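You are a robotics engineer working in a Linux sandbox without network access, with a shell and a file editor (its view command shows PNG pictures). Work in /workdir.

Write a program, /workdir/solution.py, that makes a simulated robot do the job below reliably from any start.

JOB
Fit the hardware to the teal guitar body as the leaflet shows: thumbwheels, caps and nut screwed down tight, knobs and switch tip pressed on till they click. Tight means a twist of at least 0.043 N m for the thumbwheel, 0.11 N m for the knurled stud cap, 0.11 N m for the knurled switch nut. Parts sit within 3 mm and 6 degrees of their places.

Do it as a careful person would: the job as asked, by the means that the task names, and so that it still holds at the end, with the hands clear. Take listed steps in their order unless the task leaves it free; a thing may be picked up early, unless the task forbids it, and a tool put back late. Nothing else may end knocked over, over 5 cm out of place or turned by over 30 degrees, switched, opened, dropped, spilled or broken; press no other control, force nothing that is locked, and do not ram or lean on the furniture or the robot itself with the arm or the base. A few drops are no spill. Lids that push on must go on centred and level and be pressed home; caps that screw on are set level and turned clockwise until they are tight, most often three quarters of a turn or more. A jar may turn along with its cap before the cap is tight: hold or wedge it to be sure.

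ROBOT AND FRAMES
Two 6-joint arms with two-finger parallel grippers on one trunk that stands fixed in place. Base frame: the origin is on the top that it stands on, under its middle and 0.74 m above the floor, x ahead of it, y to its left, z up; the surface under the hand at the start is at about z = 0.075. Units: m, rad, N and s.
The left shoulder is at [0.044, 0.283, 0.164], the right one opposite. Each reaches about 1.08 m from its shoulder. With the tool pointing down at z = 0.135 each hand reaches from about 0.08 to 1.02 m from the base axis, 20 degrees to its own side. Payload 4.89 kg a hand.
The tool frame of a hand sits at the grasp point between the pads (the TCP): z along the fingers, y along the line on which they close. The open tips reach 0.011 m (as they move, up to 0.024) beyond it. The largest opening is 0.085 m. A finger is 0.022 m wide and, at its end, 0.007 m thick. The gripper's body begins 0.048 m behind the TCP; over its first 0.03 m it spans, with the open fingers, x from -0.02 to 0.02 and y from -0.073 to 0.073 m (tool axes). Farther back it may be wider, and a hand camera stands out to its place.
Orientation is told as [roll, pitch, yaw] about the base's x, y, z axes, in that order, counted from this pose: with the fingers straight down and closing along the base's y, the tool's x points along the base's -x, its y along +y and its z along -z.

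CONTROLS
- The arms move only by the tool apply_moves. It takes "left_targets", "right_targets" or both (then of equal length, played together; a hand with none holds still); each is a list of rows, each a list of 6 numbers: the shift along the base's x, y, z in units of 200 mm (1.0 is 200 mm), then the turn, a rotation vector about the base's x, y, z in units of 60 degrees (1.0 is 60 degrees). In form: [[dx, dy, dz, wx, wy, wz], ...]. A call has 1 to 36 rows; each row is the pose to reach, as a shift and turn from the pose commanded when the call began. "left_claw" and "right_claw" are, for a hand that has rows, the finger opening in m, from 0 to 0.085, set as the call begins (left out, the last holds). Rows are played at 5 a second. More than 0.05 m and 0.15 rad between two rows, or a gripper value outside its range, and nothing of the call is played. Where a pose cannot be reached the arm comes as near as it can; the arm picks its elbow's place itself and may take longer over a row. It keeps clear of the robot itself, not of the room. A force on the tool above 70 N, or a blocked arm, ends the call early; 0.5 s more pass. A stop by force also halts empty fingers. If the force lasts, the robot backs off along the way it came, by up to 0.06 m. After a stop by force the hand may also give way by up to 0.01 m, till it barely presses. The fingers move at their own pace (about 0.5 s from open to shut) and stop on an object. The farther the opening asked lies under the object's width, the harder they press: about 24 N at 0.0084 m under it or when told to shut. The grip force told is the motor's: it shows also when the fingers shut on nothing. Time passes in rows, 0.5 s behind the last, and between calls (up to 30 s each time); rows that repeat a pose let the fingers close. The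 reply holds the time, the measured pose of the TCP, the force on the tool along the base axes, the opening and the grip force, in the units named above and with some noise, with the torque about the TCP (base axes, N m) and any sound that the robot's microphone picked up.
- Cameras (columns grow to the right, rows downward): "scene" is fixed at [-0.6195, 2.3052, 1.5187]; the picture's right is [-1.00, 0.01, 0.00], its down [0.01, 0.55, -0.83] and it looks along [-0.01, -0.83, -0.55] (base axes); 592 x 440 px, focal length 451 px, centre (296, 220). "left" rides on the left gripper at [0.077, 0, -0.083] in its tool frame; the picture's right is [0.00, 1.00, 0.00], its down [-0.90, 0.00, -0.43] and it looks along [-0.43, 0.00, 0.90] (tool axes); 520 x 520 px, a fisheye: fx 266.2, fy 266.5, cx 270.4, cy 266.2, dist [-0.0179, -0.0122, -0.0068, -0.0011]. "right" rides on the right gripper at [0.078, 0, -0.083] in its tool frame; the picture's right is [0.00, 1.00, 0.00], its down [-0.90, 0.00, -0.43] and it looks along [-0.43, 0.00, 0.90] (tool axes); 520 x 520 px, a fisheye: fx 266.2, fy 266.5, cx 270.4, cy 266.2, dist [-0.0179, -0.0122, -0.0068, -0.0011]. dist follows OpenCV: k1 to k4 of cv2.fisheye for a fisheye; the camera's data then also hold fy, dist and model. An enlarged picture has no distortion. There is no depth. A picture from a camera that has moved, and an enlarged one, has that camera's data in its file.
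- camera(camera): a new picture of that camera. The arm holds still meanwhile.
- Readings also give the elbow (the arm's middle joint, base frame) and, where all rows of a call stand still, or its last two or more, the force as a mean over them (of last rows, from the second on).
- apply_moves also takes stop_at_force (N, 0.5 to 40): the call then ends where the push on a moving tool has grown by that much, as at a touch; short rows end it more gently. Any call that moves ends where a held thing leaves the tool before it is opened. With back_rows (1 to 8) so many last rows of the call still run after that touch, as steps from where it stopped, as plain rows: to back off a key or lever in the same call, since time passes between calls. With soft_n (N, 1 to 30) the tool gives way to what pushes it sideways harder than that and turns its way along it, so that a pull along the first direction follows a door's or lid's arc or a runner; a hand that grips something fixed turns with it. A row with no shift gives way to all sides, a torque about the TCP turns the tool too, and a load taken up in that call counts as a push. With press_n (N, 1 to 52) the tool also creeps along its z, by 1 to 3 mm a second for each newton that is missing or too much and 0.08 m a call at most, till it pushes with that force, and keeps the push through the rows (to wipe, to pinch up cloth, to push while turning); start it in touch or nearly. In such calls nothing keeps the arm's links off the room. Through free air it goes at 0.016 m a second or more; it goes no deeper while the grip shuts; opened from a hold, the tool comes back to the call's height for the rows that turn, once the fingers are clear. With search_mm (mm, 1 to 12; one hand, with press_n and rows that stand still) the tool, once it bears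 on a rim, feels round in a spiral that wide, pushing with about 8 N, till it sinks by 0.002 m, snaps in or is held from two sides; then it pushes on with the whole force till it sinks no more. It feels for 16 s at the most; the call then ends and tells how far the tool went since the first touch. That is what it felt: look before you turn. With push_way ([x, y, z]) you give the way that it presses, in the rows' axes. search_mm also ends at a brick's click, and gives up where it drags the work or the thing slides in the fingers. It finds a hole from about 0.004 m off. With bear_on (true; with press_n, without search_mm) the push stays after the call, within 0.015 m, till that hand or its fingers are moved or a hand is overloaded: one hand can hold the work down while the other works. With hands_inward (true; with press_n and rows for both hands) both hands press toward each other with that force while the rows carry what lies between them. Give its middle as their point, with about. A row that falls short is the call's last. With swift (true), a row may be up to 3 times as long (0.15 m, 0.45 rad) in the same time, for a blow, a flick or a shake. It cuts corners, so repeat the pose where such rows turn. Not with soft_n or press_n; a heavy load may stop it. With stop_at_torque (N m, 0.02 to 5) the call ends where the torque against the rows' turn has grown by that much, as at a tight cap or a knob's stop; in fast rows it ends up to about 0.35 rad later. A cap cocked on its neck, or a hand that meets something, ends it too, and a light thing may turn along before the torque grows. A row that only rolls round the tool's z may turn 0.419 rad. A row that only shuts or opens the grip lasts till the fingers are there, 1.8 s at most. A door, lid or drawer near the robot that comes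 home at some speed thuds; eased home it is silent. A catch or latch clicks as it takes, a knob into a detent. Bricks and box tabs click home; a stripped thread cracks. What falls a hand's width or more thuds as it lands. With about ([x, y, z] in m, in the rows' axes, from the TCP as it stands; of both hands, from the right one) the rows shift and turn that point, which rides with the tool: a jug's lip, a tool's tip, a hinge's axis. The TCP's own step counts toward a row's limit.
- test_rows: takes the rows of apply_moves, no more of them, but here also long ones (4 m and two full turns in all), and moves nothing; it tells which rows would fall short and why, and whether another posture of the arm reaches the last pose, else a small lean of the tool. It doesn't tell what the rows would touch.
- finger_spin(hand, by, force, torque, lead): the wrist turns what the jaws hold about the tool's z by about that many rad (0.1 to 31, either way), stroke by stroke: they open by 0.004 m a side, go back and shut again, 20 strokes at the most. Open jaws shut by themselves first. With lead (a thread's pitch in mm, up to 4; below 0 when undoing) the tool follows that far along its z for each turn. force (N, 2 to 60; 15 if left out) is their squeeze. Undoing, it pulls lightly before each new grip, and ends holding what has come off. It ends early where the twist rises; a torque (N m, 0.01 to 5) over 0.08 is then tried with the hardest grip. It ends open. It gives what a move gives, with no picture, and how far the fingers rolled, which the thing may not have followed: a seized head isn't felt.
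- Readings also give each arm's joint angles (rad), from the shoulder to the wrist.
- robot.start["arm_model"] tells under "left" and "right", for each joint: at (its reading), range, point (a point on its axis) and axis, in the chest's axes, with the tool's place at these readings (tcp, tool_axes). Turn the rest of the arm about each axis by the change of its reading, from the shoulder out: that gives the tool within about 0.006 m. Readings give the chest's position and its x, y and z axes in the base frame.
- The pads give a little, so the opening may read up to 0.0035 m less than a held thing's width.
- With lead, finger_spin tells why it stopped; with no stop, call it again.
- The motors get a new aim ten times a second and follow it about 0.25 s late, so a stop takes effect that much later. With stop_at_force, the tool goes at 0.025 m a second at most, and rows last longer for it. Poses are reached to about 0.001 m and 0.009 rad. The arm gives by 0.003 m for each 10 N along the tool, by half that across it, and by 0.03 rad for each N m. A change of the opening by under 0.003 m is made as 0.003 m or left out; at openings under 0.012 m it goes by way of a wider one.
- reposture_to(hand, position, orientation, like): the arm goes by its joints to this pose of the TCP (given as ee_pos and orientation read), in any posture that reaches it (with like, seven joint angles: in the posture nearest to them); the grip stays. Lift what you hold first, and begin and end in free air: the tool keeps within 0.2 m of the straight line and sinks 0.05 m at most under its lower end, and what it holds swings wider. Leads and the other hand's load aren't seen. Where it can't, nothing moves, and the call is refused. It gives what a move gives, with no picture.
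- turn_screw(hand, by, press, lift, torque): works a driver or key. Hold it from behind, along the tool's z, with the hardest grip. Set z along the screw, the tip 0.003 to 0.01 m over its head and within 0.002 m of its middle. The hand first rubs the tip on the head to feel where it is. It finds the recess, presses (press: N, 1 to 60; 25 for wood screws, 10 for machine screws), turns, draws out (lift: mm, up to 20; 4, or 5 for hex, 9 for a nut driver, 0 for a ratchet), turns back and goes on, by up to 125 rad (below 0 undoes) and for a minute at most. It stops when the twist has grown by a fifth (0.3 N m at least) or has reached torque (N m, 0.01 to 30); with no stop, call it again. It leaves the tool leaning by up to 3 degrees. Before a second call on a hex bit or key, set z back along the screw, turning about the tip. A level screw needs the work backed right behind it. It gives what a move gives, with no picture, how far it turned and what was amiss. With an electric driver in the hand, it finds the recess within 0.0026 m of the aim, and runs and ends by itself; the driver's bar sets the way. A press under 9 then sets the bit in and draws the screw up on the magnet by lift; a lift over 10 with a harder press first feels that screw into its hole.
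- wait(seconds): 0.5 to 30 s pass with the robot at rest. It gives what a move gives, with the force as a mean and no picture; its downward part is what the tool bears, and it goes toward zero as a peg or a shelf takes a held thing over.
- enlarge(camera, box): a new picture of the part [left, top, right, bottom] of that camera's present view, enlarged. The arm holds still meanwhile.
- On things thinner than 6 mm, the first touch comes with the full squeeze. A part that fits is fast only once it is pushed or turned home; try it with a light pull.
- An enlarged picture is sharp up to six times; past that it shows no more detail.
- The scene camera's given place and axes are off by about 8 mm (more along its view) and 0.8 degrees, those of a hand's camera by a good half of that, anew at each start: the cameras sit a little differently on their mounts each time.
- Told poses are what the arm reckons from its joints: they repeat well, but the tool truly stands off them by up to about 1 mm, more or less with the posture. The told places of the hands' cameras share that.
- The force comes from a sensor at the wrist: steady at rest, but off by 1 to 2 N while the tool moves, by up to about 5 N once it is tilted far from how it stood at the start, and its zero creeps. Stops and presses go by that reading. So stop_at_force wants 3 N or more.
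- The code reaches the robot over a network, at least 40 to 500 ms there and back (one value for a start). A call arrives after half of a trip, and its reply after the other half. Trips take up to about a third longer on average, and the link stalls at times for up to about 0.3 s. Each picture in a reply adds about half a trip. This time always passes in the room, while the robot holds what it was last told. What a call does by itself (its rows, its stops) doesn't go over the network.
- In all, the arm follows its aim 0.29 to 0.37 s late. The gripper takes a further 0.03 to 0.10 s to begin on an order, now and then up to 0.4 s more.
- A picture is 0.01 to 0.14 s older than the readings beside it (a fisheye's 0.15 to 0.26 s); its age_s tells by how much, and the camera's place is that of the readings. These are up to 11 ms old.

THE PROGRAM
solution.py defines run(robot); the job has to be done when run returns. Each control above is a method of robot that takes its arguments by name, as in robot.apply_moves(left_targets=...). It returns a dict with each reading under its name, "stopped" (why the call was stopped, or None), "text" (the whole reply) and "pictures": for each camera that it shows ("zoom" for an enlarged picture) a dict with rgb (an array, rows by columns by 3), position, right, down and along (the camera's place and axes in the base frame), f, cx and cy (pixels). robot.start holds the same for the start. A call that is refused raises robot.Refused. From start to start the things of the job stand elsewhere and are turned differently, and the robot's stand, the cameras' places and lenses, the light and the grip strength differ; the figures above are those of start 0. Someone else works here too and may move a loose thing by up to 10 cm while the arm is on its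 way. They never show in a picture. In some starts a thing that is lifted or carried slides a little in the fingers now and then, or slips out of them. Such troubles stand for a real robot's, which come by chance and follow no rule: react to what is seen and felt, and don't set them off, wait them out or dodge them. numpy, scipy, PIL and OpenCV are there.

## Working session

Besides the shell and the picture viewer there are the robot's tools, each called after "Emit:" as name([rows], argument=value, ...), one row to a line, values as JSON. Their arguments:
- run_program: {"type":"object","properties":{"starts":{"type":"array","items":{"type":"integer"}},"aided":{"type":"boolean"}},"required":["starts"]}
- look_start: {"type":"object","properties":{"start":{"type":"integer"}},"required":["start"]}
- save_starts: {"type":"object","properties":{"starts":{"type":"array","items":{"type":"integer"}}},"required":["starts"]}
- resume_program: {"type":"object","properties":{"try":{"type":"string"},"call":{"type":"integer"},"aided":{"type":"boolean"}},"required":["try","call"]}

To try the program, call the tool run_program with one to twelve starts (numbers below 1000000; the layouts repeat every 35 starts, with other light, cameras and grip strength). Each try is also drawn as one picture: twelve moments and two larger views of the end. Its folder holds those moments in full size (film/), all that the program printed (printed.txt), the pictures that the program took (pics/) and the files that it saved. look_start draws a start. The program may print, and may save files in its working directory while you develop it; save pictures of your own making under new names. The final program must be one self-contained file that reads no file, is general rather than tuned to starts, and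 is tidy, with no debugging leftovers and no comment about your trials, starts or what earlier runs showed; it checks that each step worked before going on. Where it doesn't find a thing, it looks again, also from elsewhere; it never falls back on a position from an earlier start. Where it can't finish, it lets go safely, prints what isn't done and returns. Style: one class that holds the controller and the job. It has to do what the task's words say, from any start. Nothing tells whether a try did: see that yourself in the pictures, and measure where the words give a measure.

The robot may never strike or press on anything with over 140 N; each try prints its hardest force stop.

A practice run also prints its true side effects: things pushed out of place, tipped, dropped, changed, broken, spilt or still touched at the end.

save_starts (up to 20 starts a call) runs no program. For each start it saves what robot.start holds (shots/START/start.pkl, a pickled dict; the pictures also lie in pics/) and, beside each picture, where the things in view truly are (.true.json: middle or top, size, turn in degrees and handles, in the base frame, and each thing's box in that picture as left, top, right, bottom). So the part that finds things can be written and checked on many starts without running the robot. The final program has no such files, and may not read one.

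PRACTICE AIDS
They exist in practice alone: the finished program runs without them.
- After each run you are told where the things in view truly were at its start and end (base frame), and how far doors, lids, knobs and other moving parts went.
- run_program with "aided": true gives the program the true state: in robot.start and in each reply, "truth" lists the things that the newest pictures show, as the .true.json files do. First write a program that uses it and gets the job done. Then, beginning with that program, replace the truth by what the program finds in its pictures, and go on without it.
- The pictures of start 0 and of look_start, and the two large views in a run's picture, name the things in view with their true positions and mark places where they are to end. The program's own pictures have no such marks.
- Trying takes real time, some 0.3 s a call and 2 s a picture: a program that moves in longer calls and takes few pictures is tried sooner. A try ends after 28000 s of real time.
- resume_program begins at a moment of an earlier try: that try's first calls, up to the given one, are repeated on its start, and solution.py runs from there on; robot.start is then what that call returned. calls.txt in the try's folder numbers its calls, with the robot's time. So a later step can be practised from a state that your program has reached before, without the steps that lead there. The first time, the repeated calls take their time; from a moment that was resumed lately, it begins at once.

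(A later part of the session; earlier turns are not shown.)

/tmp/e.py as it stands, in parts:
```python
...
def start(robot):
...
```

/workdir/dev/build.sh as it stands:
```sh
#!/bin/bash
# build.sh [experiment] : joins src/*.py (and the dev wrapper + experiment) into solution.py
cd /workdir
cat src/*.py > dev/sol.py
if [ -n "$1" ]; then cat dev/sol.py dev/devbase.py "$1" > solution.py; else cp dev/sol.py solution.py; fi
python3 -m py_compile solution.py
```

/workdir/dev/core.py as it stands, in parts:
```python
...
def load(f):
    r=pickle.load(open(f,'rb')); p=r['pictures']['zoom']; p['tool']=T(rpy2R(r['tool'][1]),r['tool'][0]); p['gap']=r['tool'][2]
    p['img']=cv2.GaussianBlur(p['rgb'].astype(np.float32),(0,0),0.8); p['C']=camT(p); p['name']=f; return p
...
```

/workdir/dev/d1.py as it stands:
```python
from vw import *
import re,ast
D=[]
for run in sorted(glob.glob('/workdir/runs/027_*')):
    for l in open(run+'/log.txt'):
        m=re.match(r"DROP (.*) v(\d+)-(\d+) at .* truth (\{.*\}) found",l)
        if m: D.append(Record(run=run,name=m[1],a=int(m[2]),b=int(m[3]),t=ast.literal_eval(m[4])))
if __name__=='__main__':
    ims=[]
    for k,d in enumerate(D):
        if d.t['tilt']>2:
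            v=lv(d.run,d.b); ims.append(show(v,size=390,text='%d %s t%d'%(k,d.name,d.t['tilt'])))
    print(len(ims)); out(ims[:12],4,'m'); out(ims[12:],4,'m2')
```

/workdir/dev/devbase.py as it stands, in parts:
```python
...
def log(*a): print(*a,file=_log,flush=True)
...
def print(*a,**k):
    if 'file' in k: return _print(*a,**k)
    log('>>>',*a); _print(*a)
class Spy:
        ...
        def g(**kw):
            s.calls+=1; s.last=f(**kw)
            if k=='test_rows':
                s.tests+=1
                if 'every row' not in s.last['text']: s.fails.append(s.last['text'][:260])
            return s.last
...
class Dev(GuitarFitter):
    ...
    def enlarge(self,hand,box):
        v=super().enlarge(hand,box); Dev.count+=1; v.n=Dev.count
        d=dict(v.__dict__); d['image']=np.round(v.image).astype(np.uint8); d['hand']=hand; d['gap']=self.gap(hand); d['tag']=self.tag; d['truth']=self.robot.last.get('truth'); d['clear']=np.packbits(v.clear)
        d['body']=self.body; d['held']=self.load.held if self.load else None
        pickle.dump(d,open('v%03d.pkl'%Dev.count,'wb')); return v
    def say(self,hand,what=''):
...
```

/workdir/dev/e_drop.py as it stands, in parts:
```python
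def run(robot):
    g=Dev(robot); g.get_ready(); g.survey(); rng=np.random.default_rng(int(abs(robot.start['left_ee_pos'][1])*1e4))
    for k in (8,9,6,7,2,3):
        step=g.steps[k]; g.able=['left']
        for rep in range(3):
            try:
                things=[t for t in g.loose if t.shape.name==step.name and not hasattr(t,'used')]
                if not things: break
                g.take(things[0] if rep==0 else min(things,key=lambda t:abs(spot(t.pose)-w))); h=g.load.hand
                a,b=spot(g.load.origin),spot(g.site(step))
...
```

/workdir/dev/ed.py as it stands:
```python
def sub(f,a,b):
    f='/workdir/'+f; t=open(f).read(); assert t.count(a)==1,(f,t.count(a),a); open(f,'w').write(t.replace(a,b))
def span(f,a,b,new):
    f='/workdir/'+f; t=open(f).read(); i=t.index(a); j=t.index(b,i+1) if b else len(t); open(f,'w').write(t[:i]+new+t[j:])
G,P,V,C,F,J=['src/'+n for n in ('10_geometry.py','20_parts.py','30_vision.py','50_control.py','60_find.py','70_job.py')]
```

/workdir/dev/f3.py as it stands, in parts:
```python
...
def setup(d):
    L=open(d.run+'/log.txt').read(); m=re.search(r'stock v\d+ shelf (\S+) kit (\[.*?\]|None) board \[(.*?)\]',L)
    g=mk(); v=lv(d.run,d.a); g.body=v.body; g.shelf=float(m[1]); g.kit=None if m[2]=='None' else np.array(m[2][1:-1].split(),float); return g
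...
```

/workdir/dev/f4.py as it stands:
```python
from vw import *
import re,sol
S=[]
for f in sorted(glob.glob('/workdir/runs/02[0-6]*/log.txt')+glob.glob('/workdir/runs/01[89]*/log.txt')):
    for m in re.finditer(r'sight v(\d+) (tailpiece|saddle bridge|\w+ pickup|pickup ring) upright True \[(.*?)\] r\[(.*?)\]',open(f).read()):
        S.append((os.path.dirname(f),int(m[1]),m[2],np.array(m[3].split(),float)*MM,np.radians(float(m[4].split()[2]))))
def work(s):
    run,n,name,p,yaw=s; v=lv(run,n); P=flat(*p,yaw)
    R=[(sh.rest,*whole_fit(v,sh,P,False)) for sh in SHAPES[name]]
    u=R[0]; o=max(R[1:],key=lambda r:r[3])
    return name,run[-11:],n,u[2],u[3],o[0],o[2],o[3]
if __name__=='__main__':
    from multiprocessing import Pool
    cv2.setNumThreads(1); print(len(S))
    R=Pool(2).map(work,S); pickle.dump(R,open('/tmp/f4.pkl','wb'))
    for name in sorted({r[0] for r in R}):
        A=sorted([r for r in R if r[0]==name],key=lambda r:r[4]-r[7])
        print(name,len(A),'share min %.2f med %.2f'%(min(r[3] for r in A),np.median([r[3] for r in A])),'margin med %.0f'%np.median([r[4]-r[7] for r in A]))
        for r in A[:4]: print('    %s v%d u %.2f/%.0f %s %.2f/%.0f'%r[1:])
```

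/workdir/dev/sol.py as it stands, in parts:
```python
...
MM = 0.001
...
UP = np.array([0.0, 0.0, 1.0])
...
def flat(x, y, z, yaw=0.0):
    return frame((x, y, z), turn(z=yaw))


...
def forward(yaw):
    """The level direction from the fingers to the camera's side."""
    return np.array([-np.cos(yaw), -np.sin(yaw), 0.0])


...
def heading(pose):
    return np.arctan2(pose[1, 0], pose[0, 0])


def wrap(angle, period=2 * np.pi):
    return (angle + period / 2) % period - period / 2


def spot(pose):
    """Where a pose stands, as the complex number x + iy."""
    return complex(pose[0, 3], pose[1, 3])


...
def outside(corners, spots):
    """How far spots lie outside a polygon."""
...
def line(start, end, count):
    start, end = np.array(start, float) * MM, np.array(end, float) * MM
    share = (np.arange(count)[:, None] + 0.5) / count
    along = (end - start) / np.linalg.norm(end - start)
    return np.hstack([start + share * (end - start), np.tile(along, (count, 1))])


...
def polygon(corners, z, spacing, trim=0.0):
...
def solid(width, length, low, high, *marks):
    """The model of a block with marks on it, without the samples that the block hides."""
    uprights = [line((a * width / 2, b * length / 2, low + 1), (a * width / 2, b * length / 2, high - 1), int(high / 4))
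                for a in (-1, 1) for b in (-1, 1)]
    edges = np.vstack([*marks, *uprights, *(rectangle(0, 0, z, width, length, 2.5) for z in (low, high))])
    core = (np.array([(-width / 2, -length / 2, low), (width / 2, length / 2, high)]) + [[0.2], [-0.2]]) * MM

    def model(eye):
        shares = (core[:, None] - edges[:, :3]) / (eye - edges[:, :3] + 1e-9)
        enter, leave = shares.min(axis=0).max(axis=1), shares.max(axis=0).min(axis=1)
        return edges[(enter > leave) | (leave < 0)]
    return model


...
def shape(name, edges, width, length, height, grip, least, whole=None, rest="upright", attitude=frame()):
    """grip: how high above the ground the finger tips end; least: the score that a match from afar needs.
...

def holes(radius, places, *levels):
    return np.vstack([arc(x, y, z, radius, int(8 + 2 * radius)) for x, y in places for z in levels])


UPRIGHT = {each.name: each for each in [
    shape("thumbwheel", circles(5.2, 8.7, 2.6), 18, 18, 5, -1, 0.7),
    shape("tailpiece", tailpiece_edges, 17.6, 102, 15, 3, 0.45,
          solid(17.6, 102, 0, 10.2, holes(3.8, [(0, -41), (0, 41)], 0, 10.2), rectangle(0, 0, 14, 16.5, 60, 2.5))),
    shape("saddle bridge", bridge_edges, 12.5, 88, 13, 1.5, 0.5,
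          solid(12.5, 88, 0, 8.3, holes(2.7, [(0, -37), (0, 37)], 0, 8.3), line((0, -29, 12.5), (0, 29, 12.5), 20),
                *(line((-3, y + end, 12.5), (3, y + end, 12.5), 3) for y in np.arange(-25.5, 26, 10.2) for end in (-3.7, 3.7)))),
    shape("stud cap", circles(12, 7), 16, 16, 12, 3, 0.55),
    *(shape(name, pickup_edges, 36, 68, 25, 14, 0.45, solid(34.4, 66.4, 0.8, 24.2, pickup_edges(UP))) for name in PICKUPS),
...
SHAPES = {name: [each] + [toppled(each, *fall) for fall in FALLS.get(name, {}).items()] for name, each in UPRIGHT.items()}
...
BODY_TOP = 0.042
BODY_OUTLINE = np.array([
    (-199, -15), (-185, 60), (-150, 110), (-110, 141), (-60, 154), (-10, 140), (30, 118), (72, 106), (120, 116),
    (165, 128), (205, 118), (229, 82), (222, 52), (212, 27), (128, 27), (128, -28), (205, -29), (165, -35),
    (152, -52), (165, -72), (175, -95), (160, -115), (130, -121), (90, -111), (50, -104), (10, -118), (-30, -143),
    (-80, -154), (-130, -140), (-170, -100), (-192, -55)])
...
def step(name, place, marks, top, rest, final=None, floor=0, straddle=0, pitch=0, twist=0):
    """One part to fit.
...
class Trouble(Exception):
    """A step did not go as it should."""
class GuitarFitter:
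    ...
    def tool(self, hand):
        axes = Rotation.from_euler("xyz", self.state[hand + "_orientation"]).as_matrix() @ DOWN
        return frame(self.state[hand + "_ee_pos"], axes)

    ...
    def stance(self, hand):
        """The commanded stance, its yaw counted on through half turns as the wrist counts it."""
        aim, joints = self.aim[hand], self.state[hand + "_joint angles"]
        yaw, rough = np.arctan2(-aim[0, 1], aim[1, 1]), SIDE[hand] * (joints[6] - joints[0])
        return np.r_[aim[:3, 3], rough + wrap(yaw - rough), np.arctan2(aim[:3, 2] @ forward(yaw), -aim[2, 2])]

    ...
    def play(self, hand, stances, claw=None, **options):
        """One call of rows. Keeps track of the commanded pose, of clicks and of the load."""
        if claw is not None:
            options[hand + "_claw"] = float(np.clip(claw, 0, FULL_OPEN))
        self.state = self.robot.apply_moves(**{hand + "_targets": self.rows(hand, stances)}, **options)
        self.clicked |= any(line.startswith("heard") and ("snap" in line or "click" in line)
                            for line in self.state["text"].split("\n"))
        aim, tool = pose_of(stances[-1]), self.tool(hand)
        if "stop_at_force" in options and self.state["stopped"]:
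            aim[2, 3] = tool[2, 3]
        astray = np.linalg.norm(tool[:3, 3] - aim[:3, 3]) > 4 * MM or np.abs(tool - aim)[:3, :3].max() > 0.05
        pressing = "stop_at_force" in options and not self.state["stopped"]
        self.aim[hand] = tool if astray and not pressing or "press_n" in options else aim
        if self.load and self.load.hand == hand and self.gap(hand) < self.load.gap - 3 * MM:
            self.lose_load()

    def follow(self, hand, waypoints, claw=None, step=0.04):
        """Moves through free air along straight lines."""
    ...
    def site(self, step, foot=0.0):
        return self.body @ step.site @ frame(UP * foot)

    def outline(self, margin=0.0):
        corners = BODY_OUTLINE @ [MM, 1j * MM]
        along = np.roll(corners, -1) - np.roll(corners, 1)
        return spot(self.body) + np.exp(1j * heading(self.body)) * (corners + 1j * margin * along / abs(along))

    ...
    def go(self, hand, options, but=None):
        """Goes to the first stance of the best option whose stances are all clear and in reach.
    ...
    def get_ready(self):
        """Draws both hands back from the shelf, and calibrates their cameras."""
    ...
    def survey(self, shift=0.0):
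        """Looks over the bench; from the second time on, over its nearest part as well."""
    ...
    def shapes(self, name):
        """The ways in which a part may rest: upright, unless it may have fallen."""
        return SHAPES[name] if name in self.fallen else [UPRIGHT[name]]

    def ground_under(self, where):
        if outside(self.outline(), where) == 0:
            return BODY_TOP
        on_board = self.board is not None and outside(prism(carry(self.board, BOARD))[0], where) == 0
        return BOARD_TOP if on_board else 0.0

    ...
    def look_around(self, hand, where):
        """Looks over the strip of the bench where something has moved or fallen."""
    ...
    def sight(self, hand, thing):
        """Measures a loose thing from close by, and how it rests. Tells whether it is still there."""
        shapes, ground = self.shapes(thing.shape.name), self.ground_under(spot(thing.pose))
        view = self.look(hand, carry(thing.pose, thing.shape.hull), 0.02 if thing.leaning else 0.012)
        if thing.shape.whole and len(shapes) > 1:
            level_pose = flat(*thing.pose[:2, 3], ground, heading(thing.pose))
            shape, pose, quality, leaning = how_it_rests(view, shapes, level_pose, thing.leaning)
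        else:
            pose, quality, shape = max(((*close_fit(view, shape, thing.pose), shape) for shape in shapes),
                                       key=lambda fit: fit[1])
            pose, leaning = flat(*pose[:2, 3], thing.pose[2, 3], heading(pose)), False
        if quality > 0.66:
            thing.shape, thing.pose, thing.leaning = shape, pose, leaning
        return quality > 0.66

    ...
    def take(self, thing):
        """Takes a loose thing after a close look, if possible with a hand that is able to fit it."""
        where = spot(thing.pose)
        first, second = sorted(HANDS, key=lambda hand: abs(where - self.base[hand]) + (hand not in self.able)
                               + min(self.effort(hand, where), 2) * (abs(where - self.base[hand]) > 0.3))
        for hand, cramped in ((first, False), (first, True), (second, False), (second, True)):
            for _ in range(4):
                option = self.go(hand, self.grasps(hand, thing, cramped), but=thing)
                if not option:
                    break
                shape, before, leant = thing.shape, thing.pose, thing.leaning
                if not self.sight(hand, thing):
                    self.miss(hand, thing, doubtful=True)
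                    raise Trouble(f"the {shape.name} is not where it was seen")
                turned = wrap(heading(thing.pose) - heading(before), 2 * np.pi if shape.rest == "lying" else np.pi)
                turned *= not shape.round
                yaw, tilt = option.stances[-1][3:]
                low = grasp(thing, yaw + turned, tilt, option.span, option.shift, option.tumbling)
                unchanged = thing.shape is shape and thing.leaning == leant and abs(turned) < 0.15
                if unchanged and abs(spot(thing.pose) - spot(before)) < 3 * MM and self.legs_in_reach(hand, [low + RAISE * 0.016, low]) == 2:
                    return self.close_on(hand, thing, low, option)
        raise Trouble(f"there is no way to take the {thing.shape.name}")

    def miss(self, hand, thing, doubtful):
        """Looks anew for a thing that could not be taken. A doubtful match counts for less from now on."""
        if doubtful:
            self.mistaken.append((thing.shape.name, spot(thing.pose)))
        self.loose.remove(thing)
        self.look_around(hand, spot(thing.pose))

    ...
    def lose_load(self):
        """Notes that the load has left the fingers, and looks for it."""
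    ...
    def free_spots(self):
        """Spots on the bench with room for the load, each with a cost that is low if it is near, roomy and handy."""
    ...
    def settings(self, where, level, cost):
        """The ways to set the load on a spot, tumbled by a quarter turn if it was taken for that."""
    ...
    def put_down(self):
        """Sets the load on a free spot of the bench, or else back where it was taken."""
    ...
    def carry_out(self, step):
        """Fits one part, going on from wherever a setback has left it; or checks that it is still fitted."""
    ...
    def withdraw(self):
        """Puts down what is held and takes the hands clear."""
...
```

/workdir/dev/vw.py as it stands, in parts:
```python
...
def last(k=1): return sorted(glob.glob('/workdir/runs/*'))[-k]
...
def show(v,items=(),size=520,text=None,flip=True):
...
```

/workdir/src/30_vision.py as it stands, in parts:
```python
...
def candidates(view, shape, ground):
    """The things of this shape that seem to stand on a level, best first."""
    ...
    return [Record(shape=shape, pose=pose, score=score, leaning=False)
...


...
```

View /workdir/pics/m.png

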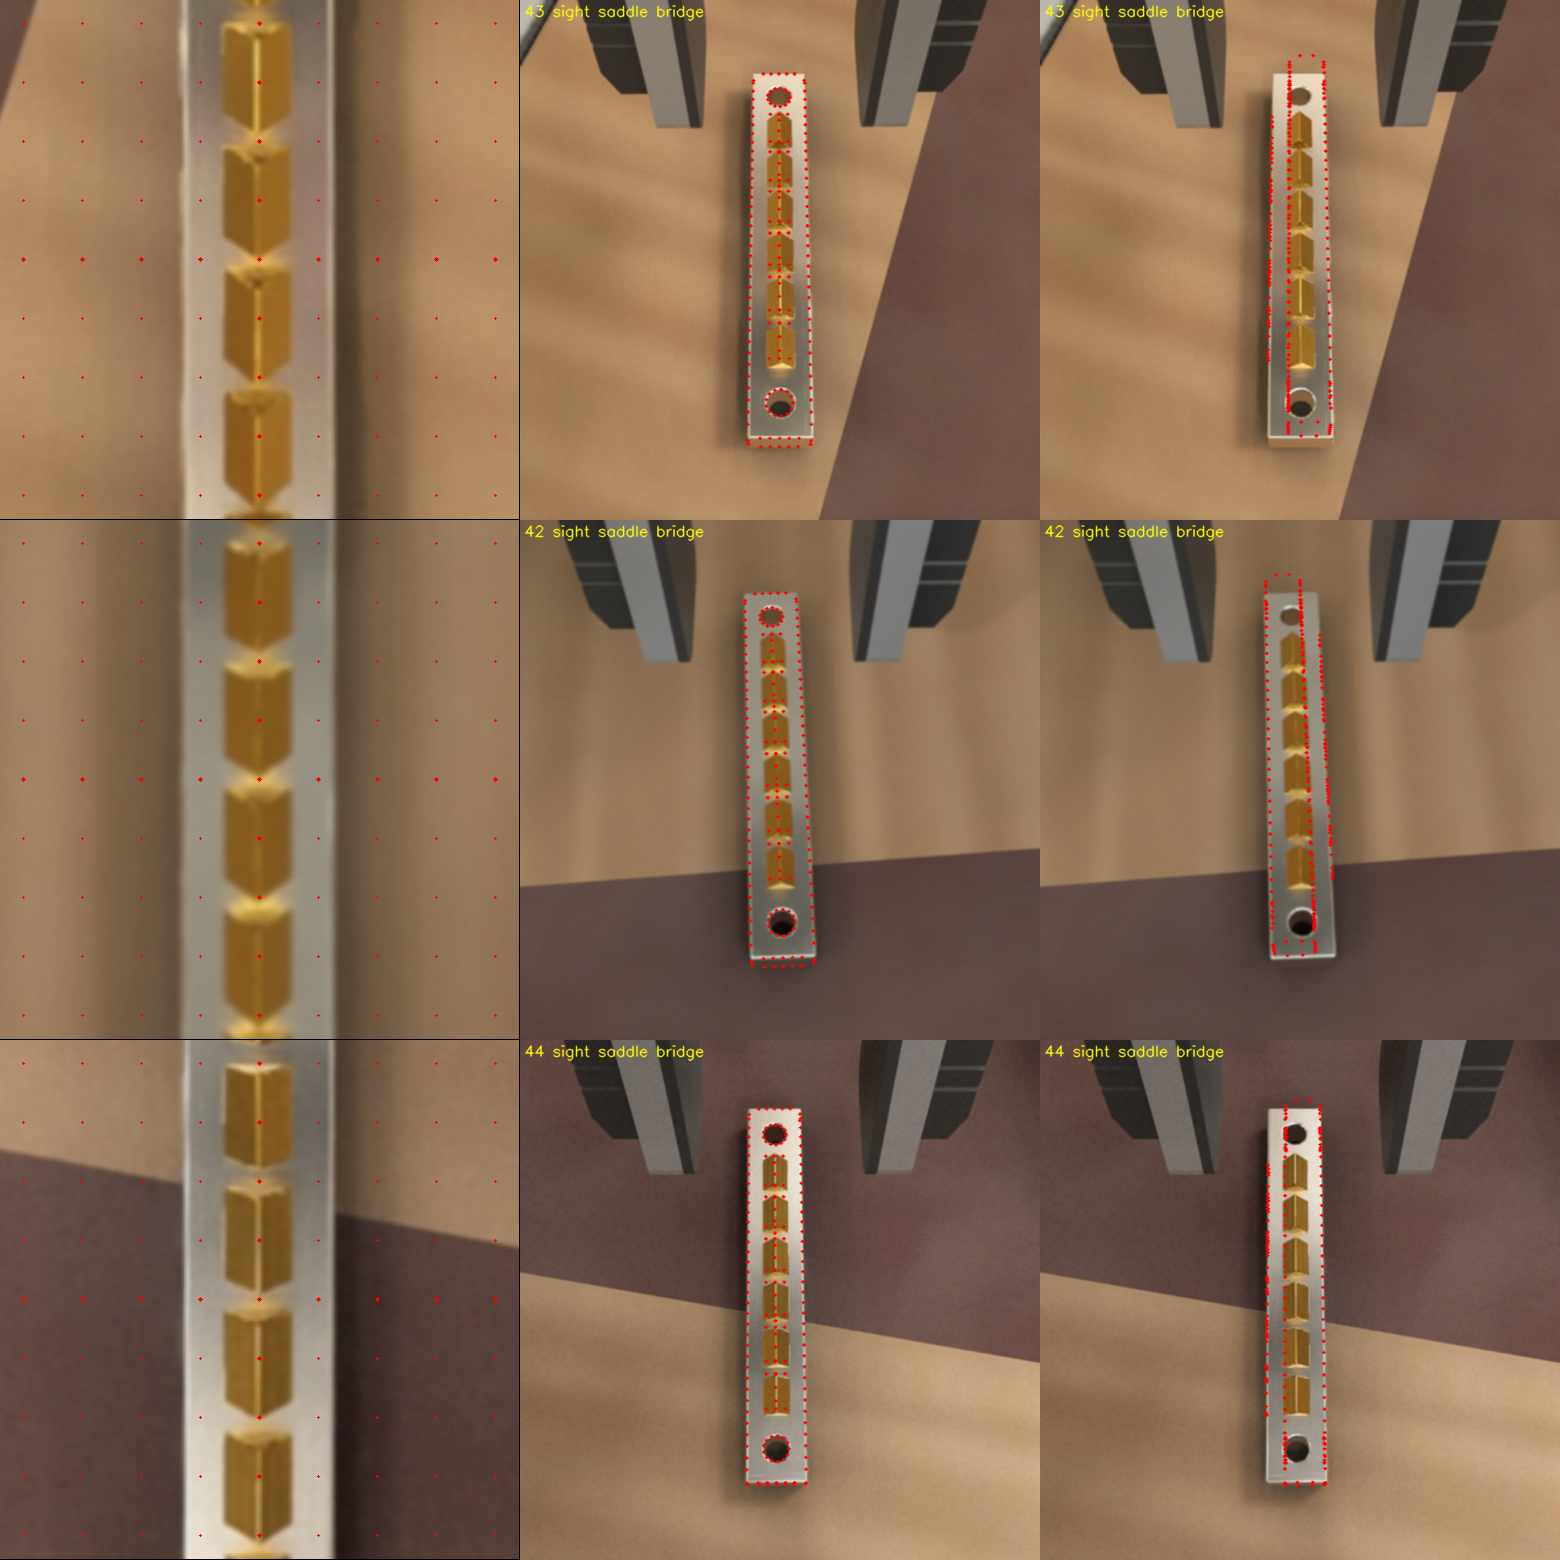

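```bash
cd /workdir/dev; cat > ed4.py <<'E'
from ed import *
sub(G,'[[0.2], [-0.2]]','[[0.02], [-0.02]]')
sub(P,'''holes(2.7, [(0, -37), (0, 37)], 0, 8.3), line((0, -29, 12.5), (0, 29, 12.5), 20),
                *(line((-3, y + end, 12.5), (3, y + end, 12.5), 3) for y in np.arange(-25.5, 26, 10.2) for end in (-3.7, 3.7)))),
''','''holes(2.7, [(0, -37), (0, 37)], 0, 8.3), *map(saddle, np.arange(-25.6, 26, 10.24)))),
''')
sub(P,'''def holes(''','''def saddle(y):
    """The edges of one of the bridge's roof-shaped saddles."""
    gable = [(-2.8, 8.3), (0, 12.5), (2.8, 8.3)]
    return np.vstack([line((x, y - 3.5, z), (x, y + 3.5, z), 2) for x, z in gable]
                     + [line((x, y + end, z), (0, y + end, 12.5), 1) for x, z in gable[::2] for end in (-3.75, 3.75)])


def holes(''')
sub(P,'int(8 + 2 * radius)','int(8 + 4 * radius)')
E
python ed4.py; cd ..; dev/build.sh dev/none.py; cd dev; OMP_NUM_THREADS=1 timeout 570 python f4.py
```

```text
160
black pickup 23 share min 0.90 med 0.98 margin med 57
    /024_start6 v69 u 0.96/95 flipped 1.00/49
    026_start18 v110 u 0.98/104 flipped 1.00/54
    /020_start5 v26 u 0.94/90 flipped 0.90/38
    021_start15 v90 u 0.93/88 flipped 0.88/36
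pickup ring 48 share min 0.78 med 0.99 margin med 19
    /019_start5 v90 u 0.78/53 flipped 0.98/82
    /019_start5 v92 u 0.78/55 flipped 0.98/83
    /024_start9 v84 u 0.99/101 flipped 0.99/84
    /019_start5 v116 u 0.99/102 flipped 0.99/85
saddle bridge 30 share min 0.96 med 0.99 margin med 40
    024_start10 v53 u 0.99/80 flipped 0.92/45
    021_start16 v47 u 0.97/77 flipped 0.89/42
    /021_start7 v48 u 0.98/78 flipped 0.90/44
    024_start11 v40 u 0.98/76 flipped 0.90/40
silver pickup 21 share min 0.87 med 0.98 margin med 52
    018_start14 v54 u 0.89/82 flipped 0.97/50
    026_start18 v86 u 0.90/81 flipped 0.98/47
    /020_start5 v21 u 0.87/74 flipped 0.89/37
    021_start16 v70 u 0.93/87 flipped 0.95/44
tailpiece 38 share min 0.83 med 0.97 margin med 43
    /018_start4 v27 u 0.83/52 flipped 0.74/29
    /020_start7 v20 u 0.90/71 flipped 0.82/42
    026_start17 v37 u 0.99/85 aside 0.81/55
    /018_start4 v29 u 0.90/75 flipped 0.83/43
```

```bash
cd /workdir/dev; OMP_NUM_THREADS=1 timeout 570 python f3.py 0 4 5 6 7 8 9 10 14 15 16 17 21 22 23 24 26 28 31 32 35
```

```text
 0 pickup ring   t180 | f0.92+ #u0.84+ u0.57+
        -> True flipped dc [-0. -1.  0.] pitch 0 15s
 4 silver pickup t 90 | #a0.92+ f0.89(picrin) f0.88(picrin) f0.71(picrin) a0.61+ a0.57+
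        -> True aside dc [-0.  1.  0.] pitch 0 17s
 5 black pickup  t180 | #a0.89(silpic) f0.88(picrin) f0.75(picrin) f0.71(picrin) f0.68+ f0.67(picrin)
        -> True flipped dc [-1.  0. -0.] pitch 0 18s
 6 tailpiece     t 42 | #u0.57+ l0.86-(422,276) a0.71+ a0.68-(367,322) a0.67-(495,261) a0.67-(366,322)
        -> True aside dc [ 1.  3. -3.] pitch 0 18s
 7 saddle bridge t  0 | #u0.84+ f0.82+ u0.54+ u0.52+ a0.62-(346,261)
        -> True upright dc [ 0.  0. -1.] pitch 0 18s
 8 saddle bridge t  0 | #u0.80+ f0.79+ a0.70-(331,300) a0.69-(356,264) a0.66-(345,257) u0.56(taitai)
        -> True upright dc [ 0.  0. -1.] pitch 0 18s
 9 saddle bridge t 90 | #a0.83+ a0.69-(330,300) a0.68-(346,259) a0.66-(362,267) u0.54+ a0.63-(346,311)
        -> True aside dc [ 1. -1. -1.] pitch 0 18s
10 pickup ring   t 20 | f0.80+ #u0.71+ f0.64+ u0.57+ #l0.77-(616,-21)
        -> True flipped* dc [-0. -1. -1.] pitch -0 16s
14 silver pickup t 16 | f0.83(picrin) #f0.71+ f0.69(picrin) a0.65(picrin) a0.62(picrin) l0.81-(444,95)
        -> True upright* dc [-1. -1. -1.] pitch 2 18s
15 black pickup  t 90 | f0.86(picrin) #a0.59-(386,111) f0.59(picrin) a0.57+ f0.56(picrin) a0.51(picrin)
        -> True aside dc [-1. -0.  0.] pitch 0 18s
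16 tailpiece     t180 | #u0.82+ f0.85+ l0.77-(325,289)
        -> True flipped dc [ 0. -1. -1.] pitch 0 19s
17 saddle bridge t 90 | #a0.89+ a0.80-(425,155) a0.72+ u0.59+ a0.68+
        -> True aside dc [ 0. -1. -1.] pitch 0 19s
21 silver pickup t  0 | f0.82(picrin) #u0.58+ f0.63(picrin) f0.58(picrin) f0.56-(460,61) u0.50+
        -> True upright dc [ 0.  0. -1.] pitch 0 18s
22 silver pickup t180 | #f0.91+ a0.60+ f0.50-(461,104)
        -> True flipped dc [-0.  0. -0.] pitch 0 17s
23 black pickup  t  1 | f0.91(silpic) #u0.67+ a0.62-(390,52) a0.53(silpic) a0.52-(402,54) u0.46-(434,191)
        -> True upright dc [0. 0. 1.] pitch 0 13s
24 black pickup  t  3 | f0.83(picrin) f0.72(picrin) #u0.60+ f0.63(picrin) u0.56+ f0.58(picrin)
        -> True upright* dc [ 1.  0. -1.] pitch -4 13s
26 saddle bridge t  0 | #u0.73+ f0.76+ u0.61-(235,145) a0.69-(390,-6) f0.67+ l0.78-(292,54)
        -> True aside dc [ -0.  -8. -43.] pitch 0 13s
28 pickup ring   t169 | f0.85+ #u0.79+ l0.79-(188,176) l0.78-(188,143)
        -> True flipped* dc [ 1. -0. -0.] pitch 3 12s
31 silver pickup t  0 | f0.90(picrin) f0.87(picrin) #u0.65+ f0.58-(502,280) a0.57(picrin) f0.54(picrin)
        -> True upright* dc [-0.  1.  1.] pitch 2 13s
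32 silver pickup t 38 | #a0.77+ f0.77(picrin) a0.74-(495,253) a0.69(picrin) f0.67+ l0.76-(441,89)
        -> True upright* dc [-0. -0.  1.] pitch 0 13s
35 tailpiece     t 90 | a0.69+ a0.65+
        -> True aside dc [-0.  0. -0.] pitch 0 13s
```

```bash
cd /workdir/dev; cat > f6.py <<'E'
from f3 import *
d=D[26]; g=setup(d); c=complex(*d.t['centre'][:2]); print(outside(g.outline(),c), g.body[:2,3])
V=[lv(d.run,n) for n in range(d.a,d.b+1)]
for v in V[:2]: print([(np.round(t.pose[:3,3]*1000),round(t.score,2)) for t in candidates(v,UPRIGHT[d.name],BODY_TOP)])
ol=lambda e:polygon(BODY_OUTLINE,0,5)
out([show(v,[(g.body,ol)]) for v in V],3)
E
python f6.py
```

```text
0.00033485785717126066 [0.4  0.02]
[(array([598.,  -2.,  42.]), np.float64(0.55)), (array([608., 165.,  42.]), np.float64(0.54)), (array([608., 145.,  42.]), np.float64(0.54)), (array([605., 177.,  42.]), np.float64(0.53)), (array([605.,  11.,  42.]), np.float64(0.53)), (array([605.,  95.,  42.]), np.float64(0.53)), (array([605., 118.,  42.]), np.float64(0.53)), (array([605., 131.,  42.]), np.float64(0.53))]
[(array([258., 145.,  42.]), np.float64(0.84)), (array([247.,  61.,  42.]), np.float64(0.69)), (array([246., 146.,  42.]), np.float64(0.55)), (array([254.,  47.,  42.]), np.float64(0.53)), (array([270., 144.,  42.]), np.float64(0.52)), (array([385.,   1.,  42.]), np.float64(0.51))]
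```

View /workdir/pics/m.png

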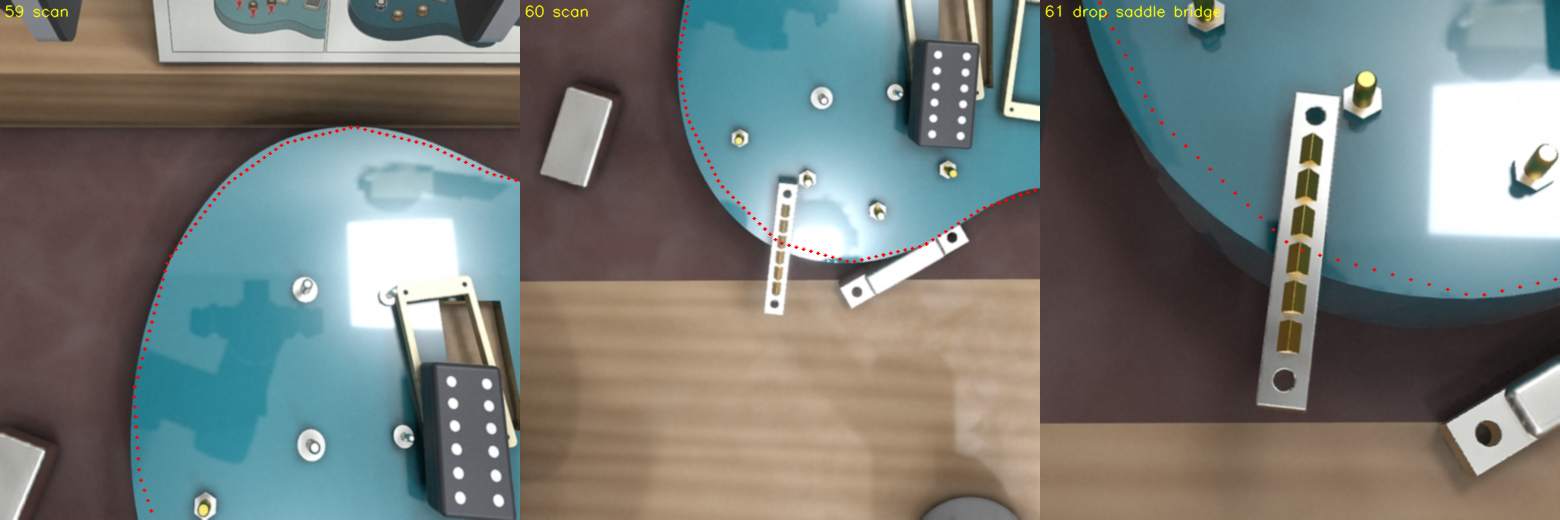

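```bash
cd /workdir/dev; cat > ed5.py <<'E'
from ed import *
sub(F,'if outside(self.outline(), where) == 0:','if outside(self.outline(5 * MM), where) == 0:')
sub(F,'''        shapes, ground = self.shapes(thing.shape.name), self.ground_under(spot(thing.pose))
''','''        shapes = self.shapes(thing.shape.name)
''')
sub(F,'''            level_pose = flat(*thing.pose[:2, 3], ground, heading(thing.pose))
''','''            level_pose = flat(*thing.pose[:3, 3], heading(thing.pose))
''')
sub(J,'''        raise Trouble(f"there is no way to take the {thing.shape.name}")
''','''        self.miss(self.working or first, thing, doubtful=True)
        raise Trouble(f"there is no way to take the {thing.shape.name}")
''')
E
python ed5.py
cat > e_fall.py <<'E'
def truth(g,name,w):
    T=[t for t in g.robot.last.get('truth',[]) if name in t['name']]
    return min(T,key=lambda t:abs(complex(*t['centre'][:2])-w)) if T else None
_sight=Dev.sight; _seat=Dev.seat
def sight(self,hand,thing):
    if getattr(self,'blind',0): return True
    r=_sight(self,hand,thing); t=pickle.load(open('v%03d.pkl'%Dev.count,'rb'))['truth'] or []
    t=[u for u in t if thing.shape.name in u['name']]; t.sort(key=lambda u:abs(complex(*u['centre'][:2])-spot(thing.pose)))
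    if t: log('     truth',t[0]['centre'],'tilt',t[0]['tilt'],'yaw',t[0]['yaw'])
    return r
Dev.sight=sight
def seat(g,step):
    mode,g.mode=g.mode,None; h=g.load.hand
    if mode=='flip':
        g.put_down(); t=g.loose[-1]; t.shape=SHAPES[step.name][2]; g.blind=1
        try:
            for _ in range(5):
                g.take(t); h=g.load.hand; g.put_down(); t=g.loose[-1]
                if t.shape.rest=='upright': break
        finally: g.blind=0
        g.loose.remove(t); g.fallen.add(step.name); log('SABOTAGE flip done'); g.look_around(h,spot(t.pose)); raise Trouble('flipped')
    if mode=='roll':
        o=g.go(h,[o for w,c in g.free_spots() for o in g.settings(w,0,c-.0) if abs(wrap(o.stances[-1][3]))<.3]); s=g.stance(h); s[2]=.075; g.follow(h,[s])
        ax=forward(s[3])*(-1.3 if s[1]<g.body[1,3] else 1.3)/(np.pi/3); R=[[0,0,0,*(ax*k/10)] for k in range(1,11)]
        g.robot.apply_moves(**{h+'_targets':R}); g.robot.apply_moves(**{h+'_targets':[[0,0,-.1,0,0,0]]*2})
        g.robot.apply_moves(**{h+'_targets':[[0]*6]*3,h+'_claw':g.load.span+.006})
        b=np.cross(ax/np.linalg.norm(ax),UP)*np.sin(1.3)+UP*np.cos(1.3)
        g.robot.apply_moves(**{h+'_targets':[[*(b*.125),0,0,0],[*(b*.25),0,0,0],[*(b*.25+UP*.2),0,0,0]]})
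        g.state=g.robot.apply_moves(**{h+'_targets':[[0,0,0,*(-ax*k/10)] for k in range(1,11)]}); g.aim[h]=g.tool(h)
        log('SABOTAGE roll done'); g.lose_load()
    if mode=='top':
        s=g.stance(h); w=spot(g.site(step))+complex(*g.chance.uniform(-.035,.035,2))
        g.follow(h,[np.r_[s[:2],.115,s[3:]],np.array([w.real,w.imag,.115,s[3]*.3,s[4]])]); log('SABOTAGE top'); g.lose_load()
    if step.name=='saddle bridge':
        g.put_down(); step.on=False; raise StopIteration
    _seat(g,step)
Dev.seat=seat
def run(robot):
    g=Dev(robot); g.get_ready(); g.survey(); n=int(abs(robot.start['left_ee_pos'][1])*1e4); g.chance=np.random.default_rng(n); A=['flip','roll'][::1-2*(n%2)]
    try:
        for k,mode in ((2,A[0]),(3,A[1]),(6,A[0]),(7,A[1]),(8,'flip'),(9,'top')):
            g.mode=mode
            try: g.carry_out(g.steps[k])
            except StopIteration: pass
            except (Trouble,LookupError) as e: log('FAILED',e); g.load and g.put_down()
    except Exception: log(traceback.format_exc())
    g.withdraw()
E
cd ..; dev/build.sh dev/e_fall.py; python -c "
import pickle
for s in range(20):
    d=pickle.load(open(f'shots/{s}/start.pkl','rb')); print(s,int(abs(d['left_ee_pos'][1])*1e4)%2,end='; ')"
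```

```text
0 1; 1 0; 2 0; 3 0; 4 1; 5 0; 6 0; 7 0; 8 1; 9 0; 10 1; 11 0; 12 1; 13 0; 14 0; 15 1; 16 0; 17 1; 18 1; 19 1; 
```

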